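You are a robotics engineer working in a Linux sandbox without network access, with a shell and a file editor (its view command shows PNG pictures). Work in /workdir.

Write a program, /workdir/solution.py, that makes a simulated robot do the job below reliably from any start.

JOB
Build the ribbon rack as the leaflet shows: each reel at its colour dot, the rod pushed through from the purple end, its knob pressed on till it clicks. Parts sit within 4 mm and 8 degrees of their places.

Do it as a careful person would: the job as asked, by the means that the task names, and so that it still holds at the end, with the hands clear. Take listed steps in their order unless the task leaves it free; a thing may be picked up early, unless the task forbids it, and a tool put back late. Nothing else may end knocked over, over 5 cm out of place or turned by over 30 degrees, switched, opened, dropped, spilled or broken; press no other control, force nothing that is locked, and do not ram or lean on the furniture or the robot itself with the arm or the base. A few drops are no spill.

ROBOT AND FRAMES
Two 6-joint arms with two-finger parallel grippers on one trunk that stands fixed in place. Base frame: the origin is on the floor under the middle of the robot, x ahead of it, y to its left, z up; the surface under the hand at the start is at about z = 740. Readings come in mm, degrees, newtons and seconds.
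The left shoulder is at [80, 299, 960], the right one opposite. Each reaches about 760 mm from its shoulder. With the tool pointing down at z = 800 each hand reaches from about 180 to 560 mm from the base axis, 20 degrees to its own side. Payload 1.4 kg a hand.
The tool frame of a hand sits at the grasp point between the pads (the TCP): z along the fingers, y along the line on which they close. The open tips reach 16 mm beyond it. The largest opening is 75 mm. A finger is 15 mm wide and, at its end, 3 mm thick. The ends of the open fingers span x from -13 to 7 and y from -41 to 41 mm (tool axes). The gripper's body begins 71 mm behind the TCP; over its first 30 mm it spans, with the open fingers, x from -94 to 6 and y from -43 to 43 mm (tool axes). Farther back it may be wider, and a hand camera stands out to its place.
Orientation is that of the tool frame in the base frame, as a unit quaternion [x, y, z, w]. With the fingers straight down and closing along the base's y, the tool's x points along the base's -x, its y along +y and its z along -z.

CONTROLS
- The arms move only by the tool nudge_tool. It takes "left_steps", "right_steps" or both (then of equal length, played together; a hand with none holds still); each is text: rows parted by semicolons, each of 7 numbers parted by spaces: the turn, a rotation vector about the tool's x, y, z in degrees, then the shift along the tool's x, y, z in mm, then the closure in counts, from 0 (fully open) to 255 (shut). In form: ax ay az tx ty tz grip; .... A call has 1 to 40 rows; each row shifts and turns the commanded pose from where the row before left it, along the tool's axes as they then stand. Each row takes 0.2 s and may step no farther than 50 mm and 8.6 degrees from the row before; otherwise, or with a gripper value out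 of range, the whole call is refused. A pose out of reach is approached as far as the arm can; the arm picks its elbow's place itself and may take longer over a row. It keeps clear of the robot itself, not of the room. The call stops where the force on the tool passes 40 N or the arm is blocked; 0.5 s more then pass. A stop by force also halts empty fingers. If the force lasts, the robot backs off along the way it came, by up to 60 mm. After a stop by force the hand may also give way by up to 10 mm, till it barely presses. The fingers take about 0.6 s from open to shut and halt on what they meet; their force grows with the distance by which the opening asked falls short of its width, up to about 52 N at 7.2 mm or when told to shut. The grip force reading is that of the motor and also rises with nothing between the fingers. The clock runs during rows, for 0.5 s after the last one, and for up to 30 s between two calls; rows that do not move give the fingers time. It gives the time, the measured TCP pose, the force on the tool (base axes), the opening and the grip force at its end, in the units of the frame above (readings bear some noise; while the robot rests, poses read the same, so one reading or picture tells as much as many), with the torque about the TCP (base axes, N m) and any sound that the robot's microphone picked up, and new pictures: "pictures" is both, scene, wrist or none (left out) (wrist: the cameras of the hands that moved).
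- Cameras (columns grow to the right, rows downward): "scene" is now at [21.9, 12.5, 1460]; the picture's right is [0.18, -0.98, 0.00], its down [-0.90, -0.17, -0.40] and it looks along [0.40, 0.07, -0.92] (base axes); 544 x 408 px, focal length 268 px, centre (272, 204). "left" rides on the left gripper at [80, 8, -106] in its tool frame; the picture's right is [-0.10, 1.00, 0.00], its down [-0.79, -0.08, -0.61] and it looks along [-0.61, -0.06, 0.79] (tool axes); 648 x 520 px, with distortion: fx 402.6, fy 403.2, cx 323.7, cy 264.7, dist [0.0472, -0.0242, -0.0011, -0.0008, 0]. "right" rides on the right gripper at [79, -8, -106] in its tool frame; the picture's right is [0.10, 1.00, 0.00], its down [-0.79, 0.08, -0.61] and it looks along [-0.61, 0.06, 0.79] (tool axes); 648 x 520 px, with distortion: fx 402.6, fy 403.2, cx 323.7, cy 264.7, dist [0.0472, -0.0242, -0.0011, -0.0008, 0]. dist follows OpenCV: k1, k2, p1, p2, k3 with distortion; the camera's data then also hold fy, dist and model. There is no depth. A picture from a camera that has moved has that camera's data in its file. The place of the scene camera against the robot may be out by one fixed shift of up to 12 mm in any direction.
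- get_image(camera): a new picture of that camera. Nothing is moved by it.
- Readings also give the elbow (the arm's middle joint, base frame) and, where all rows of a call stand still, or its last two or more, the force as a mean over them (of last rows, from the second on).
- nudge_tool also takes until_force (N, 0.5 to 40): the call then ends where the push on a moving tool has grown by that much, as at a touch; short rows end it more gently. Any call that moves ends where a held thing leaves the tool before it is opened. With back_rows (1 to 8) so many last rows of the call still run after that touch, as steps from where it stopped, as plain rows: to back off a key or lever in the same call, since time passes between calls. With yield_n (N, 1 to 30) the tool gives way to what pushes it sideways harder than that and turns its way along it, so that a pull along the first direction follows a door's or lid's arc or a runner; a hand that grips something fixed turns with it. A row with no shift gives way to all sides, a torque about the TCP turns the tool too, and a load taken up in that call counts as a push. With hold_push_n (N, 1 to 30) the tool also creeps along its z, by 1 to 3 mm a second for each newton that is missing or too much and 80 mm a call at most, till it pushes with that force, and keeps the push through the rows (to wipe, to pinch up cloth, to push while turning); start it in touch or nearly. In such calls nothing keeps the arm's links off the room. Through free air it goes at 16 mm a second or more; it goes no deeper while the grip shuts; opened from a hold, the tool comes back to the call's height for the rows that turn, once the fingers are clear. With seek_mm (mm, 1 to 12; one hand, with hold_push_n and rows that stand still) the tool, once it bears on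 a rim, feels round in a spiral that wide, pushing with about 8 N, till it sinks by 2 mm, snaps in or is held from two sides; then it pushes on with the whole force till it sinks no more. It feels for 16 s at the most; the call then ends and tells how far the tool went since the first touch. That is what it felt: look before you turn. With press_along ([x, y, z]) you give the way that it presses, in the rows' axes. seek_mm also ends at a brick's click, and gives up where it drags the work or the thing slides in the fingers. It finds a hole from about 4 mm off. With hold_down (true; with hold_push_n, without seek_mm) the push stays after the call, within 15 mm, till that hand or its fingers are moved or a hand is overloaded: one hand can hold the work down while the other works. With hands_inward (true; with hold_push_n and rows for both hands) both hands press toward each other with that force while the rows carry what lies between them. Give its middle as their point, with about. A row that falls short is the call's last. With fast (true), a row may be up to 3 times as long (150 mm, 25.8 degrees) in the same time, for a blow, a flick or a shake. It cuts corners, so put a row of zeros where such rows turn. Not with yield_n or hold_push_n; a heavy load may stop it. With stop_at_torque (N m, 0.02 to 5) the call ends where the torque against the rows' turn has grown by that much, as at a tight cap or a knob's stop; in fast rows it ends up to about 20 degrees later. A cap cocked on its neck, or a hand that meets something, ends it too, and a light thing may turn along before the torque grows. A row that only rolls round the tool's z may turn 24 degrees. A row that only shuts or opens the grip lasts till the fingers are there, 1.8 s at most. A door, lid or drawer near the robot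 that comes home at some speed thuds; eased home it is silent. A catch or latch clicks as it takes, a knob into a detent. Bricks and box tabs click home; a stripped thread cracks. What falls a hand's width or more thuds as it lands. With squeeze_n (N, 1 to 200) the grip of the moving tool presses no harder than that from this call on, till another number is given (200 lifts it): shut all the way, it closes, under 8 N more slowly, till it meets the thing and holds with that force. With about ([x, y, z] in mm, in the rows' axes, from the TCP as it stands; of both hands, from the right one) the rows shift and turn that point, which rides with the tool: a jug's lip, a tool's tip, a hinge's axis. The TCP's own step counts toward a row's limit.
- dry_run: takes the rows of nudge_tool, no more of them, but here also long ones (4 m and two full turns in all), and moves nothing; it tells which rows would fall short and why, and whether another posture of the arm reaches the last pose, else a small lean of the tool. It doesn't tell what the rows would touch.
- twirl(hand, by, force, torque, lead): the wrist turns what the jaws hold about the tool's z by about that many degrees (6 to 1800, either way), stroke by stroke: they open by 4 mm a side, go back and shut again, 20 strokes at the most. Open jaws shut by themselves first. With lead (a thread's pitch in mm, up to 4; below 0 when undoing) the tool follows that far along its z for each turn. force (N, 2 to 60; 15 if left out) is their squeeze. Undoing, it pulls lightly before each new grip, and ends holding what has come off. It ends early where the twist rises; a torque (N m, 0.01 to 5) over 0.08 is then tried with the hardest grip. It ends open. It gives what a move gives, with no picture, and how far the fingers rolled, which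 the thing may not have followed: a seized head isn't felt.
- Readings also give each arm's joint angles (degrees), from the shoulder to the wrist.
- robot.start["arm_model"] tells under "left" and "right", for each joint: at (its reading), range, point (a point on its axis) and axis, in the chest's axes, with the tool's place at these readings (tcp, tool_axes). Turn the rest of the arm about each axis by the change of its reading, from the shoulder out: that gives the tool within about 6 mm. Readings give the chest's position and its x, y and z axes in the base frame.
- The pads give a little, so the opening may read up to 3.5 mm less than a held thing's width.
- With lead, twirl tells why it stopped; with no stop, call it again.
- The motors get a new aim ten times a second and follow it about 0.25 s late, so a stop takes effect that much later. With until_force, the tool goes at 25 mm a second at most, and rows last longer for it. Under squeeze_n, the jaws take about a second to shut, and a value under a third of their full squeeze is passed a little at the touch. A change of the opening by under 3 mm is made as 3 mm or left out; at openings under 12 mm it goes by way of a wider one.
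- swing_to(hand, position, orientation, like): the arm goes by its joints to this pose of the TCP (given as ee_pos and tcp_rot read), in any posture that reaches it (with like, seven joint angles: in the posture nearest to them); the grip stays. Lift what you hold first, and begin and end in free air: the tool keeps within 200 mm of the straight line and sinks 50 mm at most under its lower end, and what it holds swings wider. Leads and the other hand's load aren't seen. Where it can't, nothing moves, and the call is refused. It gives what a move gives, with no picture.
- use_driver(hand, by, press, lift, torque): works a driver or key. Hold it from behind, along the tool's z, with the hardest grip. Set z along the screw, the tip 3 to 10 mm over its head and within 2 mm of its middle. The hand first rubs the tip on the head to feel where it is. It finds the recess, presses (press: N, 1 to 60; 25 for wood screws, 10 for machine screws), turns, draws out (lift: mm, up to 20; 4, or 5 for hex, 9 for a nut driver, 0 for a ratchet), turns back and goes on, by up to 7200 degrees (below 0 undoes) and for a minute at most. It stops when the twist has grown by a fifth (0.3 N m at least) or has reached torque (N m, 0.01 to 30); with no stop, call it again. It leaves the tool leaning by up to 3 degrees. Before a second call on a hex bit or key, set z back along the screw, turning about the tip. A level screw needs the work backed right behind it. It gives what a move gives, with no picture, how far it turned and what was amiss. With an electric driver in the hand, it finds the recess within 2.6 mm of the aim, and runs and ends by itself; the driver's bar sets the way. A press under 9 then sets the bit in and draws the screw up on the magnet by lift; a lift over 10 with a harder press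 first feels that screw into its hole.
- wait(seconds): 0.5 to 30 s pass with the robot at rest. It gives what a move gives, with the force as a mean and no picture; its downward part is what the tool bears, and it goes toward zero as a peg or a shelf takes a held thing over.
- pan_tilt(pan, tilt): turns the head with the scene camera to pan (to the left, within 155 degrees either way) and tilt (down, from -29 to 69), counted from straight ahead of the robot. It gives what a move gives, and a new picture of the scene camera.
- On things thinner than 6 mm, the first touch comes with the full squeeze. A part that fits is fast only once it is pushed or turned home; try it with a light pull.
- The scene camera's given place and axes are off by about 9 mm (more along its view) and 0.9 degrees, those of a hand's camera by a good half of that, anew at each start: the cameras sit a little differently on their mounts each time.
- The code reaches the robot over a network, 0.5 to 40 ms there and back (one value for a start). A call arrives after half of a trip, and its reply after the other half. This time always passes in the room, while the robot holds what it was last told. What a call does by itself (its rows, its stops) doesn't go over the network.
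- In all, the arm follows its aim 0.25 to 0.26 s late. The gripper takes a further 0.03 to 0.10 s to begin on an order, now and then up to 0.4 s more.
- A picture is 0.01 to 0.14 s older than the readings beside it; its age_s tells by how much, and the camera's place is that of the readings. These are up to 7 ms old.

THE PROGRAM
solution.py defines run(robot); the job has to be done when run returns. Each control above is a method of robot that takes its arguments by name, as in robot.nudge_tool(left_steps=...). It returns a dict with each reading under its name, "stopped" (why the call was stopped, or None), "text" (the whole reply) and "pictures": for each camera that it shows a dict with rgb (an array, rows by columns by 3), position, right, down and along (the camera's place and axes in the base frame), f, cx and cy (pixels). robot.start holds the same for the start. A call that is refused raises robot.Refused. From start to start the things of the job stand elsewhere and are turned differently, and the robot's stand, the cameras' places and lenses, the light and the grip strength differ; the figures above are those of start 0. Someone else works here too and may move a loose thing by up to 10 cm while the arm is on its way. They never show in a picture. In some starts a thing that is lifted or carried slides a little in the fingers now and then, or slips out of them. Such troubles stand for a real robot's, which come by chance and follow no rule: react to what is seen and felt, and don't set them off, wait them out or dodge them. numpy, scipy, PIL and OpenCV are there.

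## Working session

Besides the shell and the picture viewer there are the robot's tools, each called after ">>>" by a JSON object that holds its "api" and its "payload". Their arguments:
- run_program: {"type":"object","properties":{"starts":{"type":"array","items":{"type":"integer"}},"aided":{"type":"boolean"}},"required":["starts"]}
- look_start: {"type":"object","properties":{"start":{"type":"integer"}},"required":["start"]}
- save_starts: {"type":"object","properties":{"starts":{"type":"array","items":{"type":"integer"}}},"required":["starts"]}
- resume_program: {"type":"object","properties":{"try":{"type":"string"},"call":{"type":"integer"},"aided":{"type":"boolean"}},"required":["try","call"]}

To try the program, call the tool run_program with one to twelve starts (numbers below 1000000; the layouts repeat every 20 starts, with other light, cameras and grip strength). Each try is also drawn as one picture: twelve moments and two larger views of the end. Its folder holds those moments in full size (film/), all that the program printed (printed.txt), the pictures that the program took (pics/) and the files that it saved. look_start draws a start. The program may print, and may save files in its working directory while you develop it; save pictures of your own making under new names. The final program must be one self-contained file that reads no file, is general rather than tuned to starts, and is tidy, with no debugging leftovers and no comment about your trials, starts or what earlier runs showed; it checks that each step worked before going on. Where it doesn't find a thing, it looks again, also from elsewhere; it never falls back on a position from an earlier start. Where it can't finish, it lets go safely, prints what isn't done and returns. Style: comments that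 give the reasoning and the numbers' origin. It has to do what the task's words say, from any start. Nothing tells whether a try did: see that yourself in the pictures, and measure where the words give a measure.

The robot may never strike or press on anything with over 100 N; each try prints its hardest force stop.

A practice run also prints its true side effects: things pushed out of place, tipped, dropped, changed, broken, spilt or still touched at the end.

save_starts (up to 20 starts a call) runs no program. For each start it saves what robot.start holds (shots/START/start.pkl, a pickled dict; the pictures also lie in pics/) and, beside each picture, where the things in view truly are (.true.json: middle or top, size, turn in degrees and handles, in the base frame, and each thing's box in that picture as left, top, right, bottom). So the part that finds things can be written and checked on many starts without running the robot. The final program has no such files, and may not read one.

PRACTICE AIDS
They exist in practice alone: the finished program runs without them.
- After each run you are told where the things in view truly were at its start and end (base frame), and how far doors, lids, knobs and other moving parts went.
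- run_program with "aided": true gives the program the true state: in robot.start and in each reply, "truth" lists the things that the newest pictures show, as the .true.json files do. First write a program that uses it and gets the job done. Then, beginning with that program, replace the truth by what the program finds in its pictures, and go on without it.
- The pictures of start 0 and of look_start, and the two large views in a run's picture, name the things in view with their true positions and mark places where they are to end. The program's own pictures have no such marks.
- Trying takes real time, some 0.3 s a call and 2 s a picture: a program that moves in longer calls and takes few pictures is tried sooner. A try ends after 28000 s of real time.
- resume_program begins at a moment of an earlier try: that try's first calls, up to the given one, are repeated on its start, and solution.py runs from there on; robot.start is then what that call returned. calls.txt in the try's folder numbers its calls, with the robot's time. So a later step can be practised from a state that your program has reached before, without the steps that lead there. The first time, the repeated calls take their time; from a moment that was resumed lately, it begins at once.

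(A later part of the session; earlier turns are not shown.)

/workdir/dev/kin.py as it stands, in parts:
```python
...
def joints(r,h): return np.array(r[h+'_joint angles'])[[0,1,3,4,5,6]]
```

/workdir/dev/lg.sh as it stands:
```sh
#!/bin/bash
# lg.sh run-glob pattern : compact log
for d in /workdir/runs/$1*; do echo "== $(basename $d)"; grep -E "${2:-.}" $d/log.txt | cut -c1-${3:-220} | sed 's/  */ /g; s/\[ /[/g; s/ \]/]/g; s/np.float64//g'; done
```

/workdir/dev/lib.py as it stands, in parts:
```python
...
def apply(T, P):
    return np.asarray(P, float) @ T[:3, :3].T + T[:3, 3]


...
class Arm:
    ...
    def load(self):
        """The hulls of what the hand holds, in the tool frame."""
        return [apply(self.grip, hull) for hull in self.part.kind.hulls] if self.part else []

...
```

```bash
cd /workdir; dev/lg.sh 013 "PLATE|REEL|tap|home" 150 | sed 's/^\[\([0-9]*\)\] /\1 /'
```

```text
== 013_start0
35 PLATE 0 5
61 tap [-0.02 -0.37 1.75 -0.98 0.7 -0.14] -> [0.03 -0.23] -1.5 [-0.6 0.1 0.9]
69 tap [1.8 1.73 7.15 0.22 0.05 0.01] -> [0.46 -0.26] -2.7 [-0.9 -0.2 0.7]
71 home [0.25 0.02 1.94 0.2 0.1 -0.07] [1.9 1.5 4.9]
74 PLATE 5 0
94 tap [1.68 1.39 4.08 0.1 -0.18 0.07] -> [-0.94 -0.82] -7.6 [0.5 0.1 0.2]
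96 home [0.28 0.01 1.12 -0.2 0.34 0.15] [0.1 0.8 9.2]
99 PLATE 1 0
124 tap [1.28 1.36 4.28 -0.85 -0.77 -1.09] -> [-0.42 -0.79] -3.8 [-0.3 0. -0.1]
126 home [-0.11 0.11 2.63 0.05 0.27 -0.13] [0. 0.4 5.3]
129 PLATE 2 0
151 tap [0.89 1.02 3.39 -0.43 -0.03 -0.93] -> [1.11 1.26] 1.3 [-1. -1.7 4.1]
159 tap [1.66 1.75 3.48 -1.01 0.78 0.45] -> [-0.03 -0.33] -7.5 [-1.3 -0.1 0.8]
161 home [-0.11 0.08 2.82 -0.53 0.44 0.02] [1. -0.8 5.4]
164 PLATE 3 0
192 tap [1.1 2.03 4.81 -1.07 -0.75 -0.6] -> [-1.45 -0.82] -7.2 [-0.8 -1. 0.8]
194 home [-0.44 0.03 2.29 -0.11 -0.12 0.05] [0.4 1. 3.7]
197 PLATE 4 0
217 tap [0.89 1.08 2.47 0.11 -0.03 0.9] -> [-0.5 -0.18] -2.0 [-1.5 -0.4 2.7]
221 tap [0.79 1.32 2.11 -0.53 0.69 0.63] -> [-0.43 0.23] -5.7 [-0.9 -1.3 0.3]
223 home [0.1 0.17 2.5 -0.22 0.23 0.17] [0.9 -0.4 4.1]
226 REEL red
245 tap [1.1 -0.74 2.44 0.03 0.28 -0.77] -> [-2.64 1.76] -8.1 [-0.1 -0.3 -0.5]
247 home [1.27 -0.12 -1.99 -0.04 -0.16 -0.29] [0.1 -0.6 5.1]
250 REEL yellow
272 tap [0.7 -0.03 4.98 0.71 0.81 -0.11] -> [-2.83 2.68] -10.3 [0.2 0.2 0.9]
274 home [0.32 0.07 0.4 0.23 0.24 0.13] [0.7 0.2 6.9]
277 REEL green
293 tap [1.04 -0.28 3.03 0.21 0.64 0.03] -> [-2.18 2.54] -9.1 [0.2 -0.4 0.8]
295 home [0.23 0.77 0.69 -0.02 -0.1 0.05] [1.1 -1.4 6.8]
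298 REEL blue
315 tap [0.86 -0.29 4.06 0.63 0.46 0.62] -> [-1.98 2.49] -6.9 [-0.6 0.7 -0.4]
317 home [0.43 0.42 0.75 -0. 0.21 -0.04] [1.1 -0.1 7.]
320 REEL purple
338 tap [0.82 -0.7 4.17 0.2 0.13 -0.07] -> [-1.56 1.43] -1.6 [0.3 -0.7 3.6]
344 tap [0.64 -1.01 4.74 0.19 0.48 -0.17] -> [-1.64 1.46] -2.5 [-1.1 0.7 4.2]
352 tap [0.58 0.99 2.75 0.76 0.14 0.58] -> [-1.14 2.83] -2.2 [-1. 1. 2.1]
360 tap [-0.29 -1.36 1.68 0.13 0.64 0.27] -> [-3.17 1.72] -8.1 [-1. 0.3 0.1]
362 home [0.96 -0.04 -0.44 -0.14 -0.28 -0.04] [1.4 0.5 3.9]
== 013_start1
35 PLATE 0 None
55 tap [1.09 0.43 2.09 -0.22 0.51 -0.41] -> [-1.05 -0.7] -5.7 [-0.6 0.2 0.1]
57 home [0.38 -0.07 1.38 0.39 -0.27 0.16] [1.5 1. 3.1]
80 tap [1.35 -0.48 3.35 0.27 0.12 0.19] -> [-0.92 0.17] -7.9 [-0.4 0.5 -0.9]
82 home [0.17 -0.26 1.23 -0.05 0.3 -0.45] [-0.7 -0.3 2.6]
85 PLATE 5 0
109 tap [0.83 0.62 2.78 -0.53 0.45 -0.39] -> [-0.85 -0.7] -6.4 [-0.5 -1. 0.8]
111 home [-0.25 -0.04 0.91 0.05 -0.05 0.14] [2.3 1.4 3.1]
114 PLATE 1 30
139 tap [2.06 2.2 6.67 -0.71 0.88 -0.08] -> [0.73 0.54] -3.2 [0.2 1.6 2.4]
141 home [1.54 1.24 10.97 0.18 -0.26 -0.14] [0.2 0. 4.5]
143 home [2.02 1.38 10.88 0.18 -0.44 0.41] [-1.5 -1.4 7.5]
148 tap [1.09 1.02 4.49 0.39 -0.37 -0.84] -> [-0.85 -0.72] -4.6 [-1.7 -1.2 0.8]
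150 home [-1.2 -0.08 -1.58 0.11 0.13 -0.07] [0.8 1.4 3.5]
153 PLATE 2 20
176 tap [3.85 3.99 6.6 -0.28 0.51 -0.28] -> [3.09 2.98] 0.9 [1.1 1.5 7.4]
184 tap [0.39 0.5 2.21 -0.94 1.2 0.11] -> [-0.69 -0.18] -10.3 [0.4 2. 0.9]
186 home [-0.12 0.11 2.35 0.16 -0.18 -0.03] [0.7 0.6 3.4]
189 PLATE 3 15
214 tap [2.19 1.7 3.87 0.07 -0.14 -0.1] -> [1.12 0.5] 0.3 [-2.7 -3.2 2.5]
222 tap [0.66 0.07 0.56 0.03 -0.11 -0.66] -> [0.48 -0.09] -1.6 [-1. 0.6 2.2]
228 tap [1.72 1.05 2.77 0.25 -0.36 0.63] -> [1.68 0.98] -0.5 [-1.2 -0.5 1.3]
236 tap [1.87 3.22 5.25 0.59 -0.14 0.61] -> [1.82 3.18] -0.5 [-2.8 -1.6 2.2]
241 tap [0.28 1.33 2.98 0.4 0.05 0.57] -> [0.92 1.97] -0.3 [-0.9 -1.5 2.]
246 tap [1.11 0.87 5.13 0.74 -0.61 -0.39] -> [0.91 0.68] -0.8 [-2. -2.2 2.3]
254 tap [2.27 0.64 1.68 0.53 -0.79 0.02] -> [2.98 1.39] -0.4 [-0.4 0.1 2.7]
262 tap [-0.75 1.26 2.05 1.02 -0.27 0.27] -> [0.67 2.72] -0.0 [0.4 -0.4 2.1]
266 tap [1.15 1.3 5.33 0.65 -0.4 0.36] -> [1.92 2.19] -0.0 [-1. -1.8 0.2]
274 tap [0.84 0.62 2.55 0.1 0.03 0.35] -> [2.24 2.11] 0.3 [1. 0.5 2.4]
 self.fit_plate(END_PLATE if slot in (0, 5) else DIVIDER, slot)
== 013_start11
35 PLATE 0 None
56 tap [0.71 0.19 3.12 -0.01 0.19 0.15] -> [-0.55 -0.47] -1.7 [-0.6 0.1 0.7]
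61 tap [1.08 0.54 4.35 0.2 -0.06 0.05] -> [-0.7 -0.45] -3.5 [-1.7 -0.7 -0.2]
63 home [0.43 -0.16 1.14 0.11 -0.02 -0.13] [-0.8 1.3 6.3]
93 tap [2.24 -0.59 2.94 -0.42 0.94 -0.4] -> [0.65 -0.15] -6.4 [-0.6 1. 1.1]
95 home [2.42 -0.46 -1.35 0.46 0.31 0.05] [-0.1 0.2 5.]
98 PLATE 5 15
120 tap [1.72 0.84 3.53 -0.09 0.53 -0.04] -> [-0.52 -0.42] -6.2 [-1.9 -1.3 -1.3]
122 home [-0.02 -0.13 0.52 0.25 0.03 0.14] [0.9 0. 2.8]
125 PLATE 1 35
154 tap [2.15 1.82 4.09 -0.85 0.55 0.55] -> [2.1 2.08] 3.4 [-1.6 -1.4 4.1]
162 tap [3.48 2.9 11.06 -0.66 0.44 0.56] -> [3.84 2.99] 9.9 [-3.3 -1.6 5.7]
170 tap [5.22 3.71 10.55 -0.27 -0.12 -0.33] -> [6.27 2.77] 9.7 [-4.2 -3.4 6.9]
178 tap [4.22 4.67 10.72 -0.04 -0.67 -1.37] -> [5.35 3.22] 9.4 [-3.8 -2.9 7.2]
186 tap [3.23 4.05 9.85 -1.33 -2.48 -0.97] -> [3.01 4.24] 8.8 [-2.7 -1.9 8.7]
194 tap [4.91 3.94 10.26 -0.1 -2.06 -0.82] -> [5.22 3.4] 8.7 [-2.2 -1.6 9.2]
202 tap [6.66 3.8 9.87 0.62 -2.99 -1.09] -> [6.82 3.24] 8.7 [-2.3 -0.1 10.4]
210 tap [4.04 4.82 8.71 0.82 -2.47 -0.14] -> [4.62 5.] 8.0 [-2.3 -1.8 10.5]
218 tap [4.84 3.99 9.71 1.83 -2.76 -0.76] -> [4.77 3.8] 8.8 [-3.4 -1.5 10.7]
226 tap [4.85 2.38 9.23 1.93 -2.01 0.05] -> [5.3 2.73] 9.0 [-2.5 -0.5 13.4]
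 self.fit_plate(END_PLATE if slot in (0, 5) else DIVIDER, slot)
```

```bash
cd /workdir; python - <<'E'
import pickle,numpy as np,sys
sys.path.insert(0,'dev')
from lib import *
np.set_printoptions(suppress=True,precision=2,linewidth=200)
J=pickle.load(open('runs/013_start1/joints.pkl','rb'))
for j in J:
    if j['side']=='right' and (228<j['n']<237 or 246<j['n']<263): print(j['n'],apply(j['T'],[0,0,46])-[413,69,765],'lead0',j['a0']-j['q0'],'lead',j['aims'][-1]-j['q0'],'dq',j['q']-j['q0'])
print(j['J'][:3])
E
```

```text
229 [13.31  3.87  9.23] lead0 [-0.07  1.2  -0.3   0.27 -0.04 -0.1 ] lead [-0.03 -1.51 -0.59  0.26 -0.07 -0.12] dq [-0.03 -0.14 -0.92  0.5  -0.08  0.06]
231 [10.29  1.6  10.82] lead0 [ 0.   -1.37  0.33 -0.23  0.02 -0.19] lead [-0.03 -0.46 -0.59  1.64 -0.07  1.26] dq [ 0.05  0.01 -0.45  1.35  0.02  1.19]
232 [12.6   4.09 11.25] lead0 [-0.08 -0.47 -0.13  0.29 -0.08  0.07] lead [-0.03  0.64 -0.59  0.03 -0.07  0.39] dq [-0.02  0.04 -0.12 -0.56 -0.    0.07]
233 [10.85  2.18  8.89] lead0 [-0.01  0.61 -0.47  0.59 -0.06  0.32] lead [-0.03 -0.35  0.81  0.03 -0.07 -0.09] dq [-0.1   0.01  0.49 -0.03  0.01 -0.08]
234 [11.85  3.99 10.8 ] lead0 [ 0.07 -0.36  0.32  0.06 -0.07 -0.01] lead [-0.03 -0.35 -0.47  0.03 -0.71 -1.41] dq [ 0.07 -0.05 -0.31 -0.15 -0.32 -1.09]
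235 [11.6   3.8   9.17] lead0 [-0.1  -0.3  -0.16  0.18 -0.39 -0.32] lead [-0.03 -0.35  0.78  0.03 -0.03 -0.08] dq [ 0.03  0.05  0.28 -0.28 -0.02 -0.03]
236 [11.53  3.72  3.41] lead0 [-0.06 -0.39  0.5   0.31 -0.01 -0.05] lead [-0.03  2.04 -0.36  0.03 -0.03 -0.08] dq [ 0.01  0.67  0.02 -0.43  0.03  0.01]
247 [10.77  1.39  5.2 ] lead0 [-0.03  1.26 -0.41  0.31 -0.07 -0.03] lead [-0.03 -1.49 -0.54  0.03 -0.03 -0.02] dq [ 0.06 -0.17 -0.12  0.12  0.02 -0.03]
249 [12.52  3.03  5.  ] lead0 [-0.09 -1.32 -0.42 -0.09 -0.05  0.01] lead [-0.03 -0.42 -0.54  0.03 -0.03 -0.57] dq [ 0.03 -0.    0.09 -0.61 -0.01 -0.28]
250 [11.18  1.47  7.81] lead0 [-0.07 -0.42 -0.64  0.64 -0.03 -0.3 ] lead [-0.03 -1.42 -0.54  0.97 -0.03 -0.53] dq [ 0.02 -0.3  -0.11  0.7  -0.02 -0.19]
251 [12.13  2.68  5.13] lead0 [-0.06 -1.12 -0.44  0.27 -0.01 -0.35] lead [-0.03 -0.41 -0.54 -0.08 -0.03  0.54] dq [-0.06  0.06  0.53 -0.9   0.03  0.28]
252 [10.91  1.1   5.33] lead0 [ 0.03 -0.47 -1.07  0.82 -0.06  0.26] lead [-0.03 -0.41 -0.54  0.87 -0.03 -0.63] dq [-0.07 -0.03 -0.02  0.39 -0.07 -0.39]
253 [11.26  1.63  5.75] lead0 [ 0.04 -0.38 -0.52  0.48  0.03 -0.24] lead [-0.03 -0.41 -0.54  0.05 -0.03  0.41] dq [-0.01  0.03 -0.14  0.04  0.04  0.21]
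254 [11.99  2.4   3.72] lead0 [-0.02 -0.44 -0.4   0.01 -0.08  0.2 ] lead [-0.03  1.57 -0.54  0.05 -0.03 -0.03] dq [ 0.02  0.25  0.   -0.38  0.    0.  ]
255 [12.47  2.88  5.45] lead0 [-0.05  1.33 -0.55  0.43 -0.03 -0.03] lead [-0.03 -1.55 -0.54  0.05 -0.03 -0.03] dq [ 0.04 -0.15 -0.1   0.07  0.02 -0.04]
257 [9.32 5.18 9.72] lead0 [-0.07 -1.41 -0.44 -0.02 -0.05  0.01] lead [-0.03 -1.49 -0.54  1.46 -1.45 -0.03] dq [-0.06 -0.53  0.02  0.42 -1.35  0.03]
258 [7.6  1.03 4.06] lead0 [ 0.03 -0.96 -0.56  1.04 -0.11 -0.06] lead [-0.03 -0.42  0.74  0.22  1.11 -0.03] dq [ 0.04  0.07  1.11 -0.45  0.75  0.  ]
259 [8.29 1.78 5.68] lead0 [-0.07 -0.48 -0.36  0.67  0.36 -0.03] lead [-0.03 -1.48 -0.79  0.22  0.07 -0.03] dq [ 0.06 -0.17 -0.03 -0.05 -0.02  0.02]
260 [8.22 2.32 5.65] lead0 [-0.09 -1.31 -0.75  0.27  0.09 -0.05] lead [-0.03 -0.46 -0.79  0.22 -0.83 -0.92] dq [-0.03 -0.01  0.03 -0.16 -0.47 -0.53]
261 [8.26 2.61 6.05] lead0 [-0.   -0.45 -0.82  0.38 -0.35 -0.39] lead [-0.03 -0.46 -0.79  0.95  0.06  0.51] dq [ 0.02 -0.   -0.09  0.09  0.1   0.32]
262 [9.68 4.08 3.98] lead0 [-0.05 -0.46 -0.69  0.85 -0.05  0.18] lead [-0.03  1.56 -0.79  0.27  0.06 -0.07] dq [ 0.    0.77 -0.98  0.19 -0.06 -0.04]
[[-6.65 -1.67 -3.25 -2.92  2.17  0.05]
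 [ 6.18 -1.78 -3.47 -3.11 -2.02  0.77]
 [ 0.   -8.73 -4.74 -0.37 -0.03  0.03]]
```

```bash
cd /workdir; ls; ls dev dev/src; wc -l dev/src/*
```

```text
__pycache__
dev
pics
runs
shots
solution.py
start0
dev:
basic.py
bundle.py
cal.pkl
cal_0.pkl
cal_1.pkl
cal_11.pkl
calall.pkl
core.py
dbg.py
ed.py
exp1.py
exp2.py
exp3.py
exp4.py
expbase.py
finger.pkl
j.pkl
kin.py
lg.sh
lib.py
m.py
mk.sh
models.py
plot.py
res.sh
src
t1.py
t10.py
t11.py
t12.py
t13.py
t14.py
t2.py
t20.py
t21.py
t22.py
t23.py
t24.py
t25.py
t26.py
t27.py
t28.py
t3.py
t30.py
t31.py
t32.py
t33.py
t34.py
t35.py
t36.py
t37.py
t38.py
t39.py
t4.py
t5.py
t6.py
t7.py
t8.py
t9.py
v.py
vis.py
wrap.py

dev/src:
1_geo.py
2_vision.py
3_shapes.py
4_arm.py
5_find.py
6_cell.py
7_job.py
   77 dev/src/1_geo.py
  207 dev/src/2_vision.py
  181 dev/src/3_shapes.py
  268 dev/src/4_arm.py
   37 dev/src/5_find.py
  133 dev/src/6_cell.py
  329 dev/src/7_job.py
 1232 total
```

```bash
cd /workdir; cat dev/src/1_*.py dev/src/2_*.py
```

```text
import copy

import cv2
import numpy as np
from scipy.optimize import least_squares
from scipy.spatial.transform import Rotation

X, Y, Z = np.eye(3)


# ---------------------------------------------------------------- geometry
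# Poses are 4 x 4 matrices; lengths are in mm and angles in degrees.

def frame(R=None, p=(0, 0, 0)):
    T = np.eye(4)
    if R is not None:
        T[:3, :3] = R
    T[:3, 3] = p
    return T


def shift(*p):
    return frame(None, np.ravel(p))


def turn(v):
    return frame(Rotation.from_rotvec(np.radians(v)).as_matrix())


def twist(x):
    return shift(x[:3]) @ turn(x[3:])


def inv(T):
    return frame(T[:3, :3].T, -T[:3, :3].T @ T[:3, 3])


def apply(T, P):
    return np.asarray(P, float) @ T[:3, :3].T + T[:3, 3]


def angles(T):
    return np.degrees(Rotation.from_matrix(T[:3, :3]).as_rotvec())


def six(T):
    return np.r_[T[:3, 3], angles(T)]


def gap(A, B):
    """Shift and turn, in the outer frame's axes, that take pose B to pose A."""
    return np.r_[A[:3, 3] - B[:3, 3], angles(A @ inv(B))]


def norm(v):
    return np.linalg.norm(v, axis=-1)


def unit(v):
    v = np.asarray(v, float)
    return v / np.maximum(norm(v), 1e-9)[..., None]


def ramp(x, zero, one):
    return np.clip((x - zero) / (one - zero), 0, 1)


def between(A, B, s):
    return frame((A @ turn(s * angles(inv(A) @ B)))[:3, :3], (1 - s) * A[:3, 3] + s * B[:3, 3])


def hand_down(yaw=0., lean=0., pitch=0.):
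    """Fingers down with the camera towards the robot; then leant away from the camera,
    turned about the vertical, and pitched so that the fingers point forward."""
    return turn(-pitch * Y) @ turn(yaw * Z) @ turn(-lean * Y) @ turn(180 * Y)


# ---------------------------------------------------------------- pictures

class View:
    """One picture, its lens and the camera's pose."""

    def __init__(self, picture):
        self.rgb = np.asarray(picture['rgb'], np.float32)
        self.f = np.array([picture['f'], picture.get('fy', picture['f'])], float)
        self.c = np.array([picture['cx'], picture['cy']], float)
        self.dist = np.array(picture.get('dist', np.zeros(5)), float)
        axes = np.array([picture['right'], picture['down'], picture['along']], float).T
        self.pose = frame(Rotation.from_matrix(axes).as_matrix(), picture['position'])
        self.free = np.ones(self.rgb.shape[:2], np.uint8)   # 0 where the hand hides the view

    def project(self, T, P):
        """Pixels of the points P of a thing that has the pose T."""
        P = apply(inv(self.pose) @ T, P)
        xy = np.clip(P[..., :2] / np.maximum(P[..., 2:], 1), -1.6, 1.6)
        x, y = xy[..., 0], xy[..., 1]
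        k1, k2, p1, p2, k3 = self.dist
        r = x * x + y * y
        g = 1 + r * (k1 + r * (k2 + r * k3))
        return self.c + self.f * np.stack([x * g + 2 * p1 * x * y + p2 * (r + 2 * x * x),
                                           y * g + 2 * p2 * x * y + p1 * (r + 2 * y * y)], -1)

    def rays(self, uv):
        lens = np.array([[self.f[0], 0, self.c[0]], [0, self.f[1], self.c[1]], [0, 0, 1]])
        xy = cv2.undistortPoints(np.asarray(uv, float).reshape(-1, 1, 2), lens, self.dist)[:, 0]
        return unit(np.c_[xy, np.ones(len(xy))]) @ self.pose[:3, :3].T

    def at_height(self, uv, z):
        d = self.rays(uv)
        return self.pose[:3, 3] + d * (z - self.pose[2, 3]) / np.minimum(d[:, 2:], -.02)

    def eye(self, T):
        return apply(inv(T), self.pose[:3, 3])

    def sample(self, uv):
        uv = np.asarray(uv, np.float32)
        return cv2.remap(self.rgb, uv[..., 0], uv[..., 1], cv2.INTER_LINEAR,
                         borderMode=cv2.BORDER_REPLICATE)

    def paint(self, hulls, T=np.eye(4)):
        """The pixels that convex bodies, given by their corners, cover."""
        mask = np.zeros_like(self.free)
        for hull in hulls:
            if apply(inv(self.pose) @ T, hull)[:, 2].min() > 1:
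                corners = np.round(16 * self.project(T, hull)).astype(np.int32)
                cv2.fillConvexPoly(mask, cv2.convexHull(corners), 1, cv2.LINE_8, 4)
        return mask

    def without(self, hulls, T=np.eye(4)):
        """This view less what these bodies hide."""
        view = copy.copy(self)
        view.free = self.free & ~cv2.dilate(self.paint(hulls, T), np.ones((5, 5), np.uint8))
        return view

    def shows(self, uv):
        h, w = self.free.shape
        u, v = np.round(uv[..., 0]).astype(int), np.round(uv[..., 1]).astype(int)
        inside = (u > 3) & (u < w - 4) & (v > 3) & (v < h - 4)
        return inside & (self.free[v.clip(0, h - 1), u.clip(0, w - 1)] > 0)


# Ratios of the colour channels hardly change with shade; the 8 keeps dark noise down.

def redness(c):
    return np.log((c[..., 0] + 8) / (c[..., 1] + 8))


def yellowness(c):
    return np.log((c[..., 1] + 8) / (c[..., 2] + 8))


def light(c):
    return np.log(c.mean(-1) + 8)


def warmth(c):
    return redness(c) + .5 * yellowness(c)


def chroma(c):
    return np.hypot(redness(c), yellowness(c))


def woodiness(c):
    r, y = redness(c), yellowness(c)
    return ramp(r, .03, .12) * ramp(r, .9, .75) * ramp(y, .05, .15) * ramp(y, .95, .8)


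def hue_step(a, b):
    return np.hypot(redness(a) - redness(b), yellowness(a) - yellowness(b))


# How well the colours inside (i) and outside (o) suit an edge of each kind, from 0 to 1.
WOOD, PALE, DARK, SLOT, DOT, REEL, FINGER, HOLE = range(8)
SUITS = {
    WOOD: lambda i, o: np.maximum(ramp(warmth(i) - warmth(o), .04, .2),
                                  ramp(hue_step(i, o), .4, .6) * woodiness(i)),
    PALE: lambda i, o: np.maximum(SUITS[WOOD](i, o), ramp(light(i) - light(o), .05, .25) * woodiness(i)),
    DARK: lambda i, o: np.maximum(SUITS[WOOD](i, o), ramp(light(o) - light(i), .2, .5) * woodiness(i)),
    SLOT: lambda i, o: ramp(light(o) - light(i), .03, .25) * ramp(warmth(i), .2, .35),
    DOT: lambda i, o: ramp(hue_step(i, o), .1, .25) * ramp(light(i) - light(o), -1.2, -.9),
    REEL: lambda i, o: ramp(chroma(i), .25, .45) * ramp(hue_step(i, o), .15, .35),
    FINGER: lambda i, o: (ramp(chroma(i), .35, .2) * ramp(light(i), 5.1, 4.8)
                          * ramp(abs(light(o) - light(i)) + 2 * hue_step(i, o), .05, .4)),
    HOLE: lambda i, o: ramp(abs(light(o) - light(i)) + hue_step(i, o), .03, .2),
}


def suits(kind, inner, outer):
    out = np.zeros(inner.shape[:-1])
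    for k in np.unique(kind):
        out[kind == k] = SUITS[k](inner[kind == k], outer[kind == k])
    return out


def outline_in(view, T, shape):
    """The shape's edge points, their pixels, their outward normals there, and their kinds."""
    P, along, outward, kind = shape(view.eye(T))
    uv = view.project(T, P)
    n = unit((view.project(T, P + .2 * along) - uv)[:, ::-1] * [1, -1])
    n *= np.where(np.sum(n * (view.project(T, P + .2 * outward) - uv), 1) < 0, -1, 1)[:, None]
    return P, uv, n, kind


def find_edges(view, T, shape, reach):
    """Looks across the expected outline, reach pixels either way, for the best edge."""
    P, uv, n, kind = outline_in(view, T, shape)
    s = np.arange(-reach - 3, reach + 3.01, .5)
    across = uv[:, None] + s[:, None] * n[:, None]
    along = (n[:, ::-1] * [1, -1])[:, None]
    strip = np.mean([view.sample(across + k * along) for k in range(-2, 3)], 0)
    slope = norm(strip[:, 2:] - strip[:, :-2])[:, 4:-4]
    before, here, after = slope[:, :-2], slope[:, 1:-1], slope[:, 2:]
    m, s = here.shape[1], s[6:-6]
    inner = (strip[:, :m] + strip[:, 2:m + 2]) / 2
    outer = (strip[:, 10:m + 10] + strip[:, 12:m + 12]) / 2
    score = ((here >= before) & (here > after)) * suits(kind, inner, outer)
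    score *= np.sqrt(ramp(here / (inner + outer + 1).mean(-1), .015, .15))
    score *= 1 - .5 * (s / reach) ** 2
    best = np.arange(len(uv)), score.argmax(1)
    a, b, c = before[best], here[best], after[best]
    offset = s[best[1]] + np.clip(.25 * (a - c) / np.minimum(a - 2 * b + c, -1e-6), -.5, .5)
    seen = view.shows(uv)
    return P[seen], (uv + offset[:, None] * n)[seen], n[seen], score[best][seen]


class Fit:
    """Fits a thing's pose to its edges; sights are pairs of a view and a shape.

    spread is how far the pose may lie from prior (3 x mm, 3 x degrees, in the thing's axes);
    it settles what the views leave open. Afterwards count is the number of outline points that
    lie on an edge, share their part of all that should show, and error the uncertainty left."""

    def __init__(self, sights, T, spread, reaches=(8, 5, 3, 2), prior=None):
        prior, spread = T if prior is None else prior, np.array(spread, float)
        for reach in reaches:
            edges = [find_edges(view, T, shape, reach) for view, shape in sights]
            score = np.concatenate([e[3] for e in edges])

            def misses(T):
                return np.concatenate([np.sum((view.project(T, P) - uv) * n, 1)
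                                       for (view, _), (P, uv, n, _) in zip(sights, edges)])

            for i in range(3):
                miss = misses(T)
                J = np.array([misses(T @ step) - miss for step in SMALL_STEPS]).T / .01
                w = score / (1 + (miss / max(.6, reach / (1.5 + i))) ** 2) ** 2 / (1 + reach / 4) ** 2
                H = J.T @ (J * w[:, None]) + np.diag(spread ** -2)
                pull = J.T @ (w * miss) + six(inv(prior) @ T) / spread ** 2
                T = T @ twist(-np.linalg.solve(H, pull))
        self.pose = T
        self.count = int(np.sum((abs(misses(T)) < 1) & (score > .15)))
        self.share = self.count / max(1, len(score))
        self.error = np.sqrt(np.diag(np.linalg.inv(H)))


SMALL_STEPS = [twist(x) for x in .01 * np.eye(6)]


def grid(*spans):
    """All combinations of values from -a to a in steps of b, for each (a, b)."""
    axes = [np.arange(-a, a + .01, b) for a, b in spans]
    return np.stack(np.meshgrid(*axes), -1).reshape(-1, len(spans))


def best_of(sights, T, poses):
    """Of poses near T, the one whose outline suits the pictures best."""
    total = 0
    for view, shape in sights:
        P, _, n, kind = outline_in(view, T, shape)
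        uv = view.project(np.eye(4), np.einsum('kij,pj->pki', poses[:, :3, :3], P) + poses[:, :3, 3])
        score = suits(kind, view.sample(uv - 2.5 * n[:, None]), view.sample(uv + 2.5 * n[:, None]))
        total = total + (score * view.shows(uv)).sum(0)
    return poses[np.argmax(total)]


def best_shift(sights, T, *spans):
    """The best pose on a grid of shifts along the first camera's axes."""
    steps = grid(*spans) @ sights[0][0].pose[:3, :3].T
    poses = np.tile(T, (len(steps), 1, 1))
    poses[:, :3, 3] += steps
    return best_of(sights, T, poses)
```

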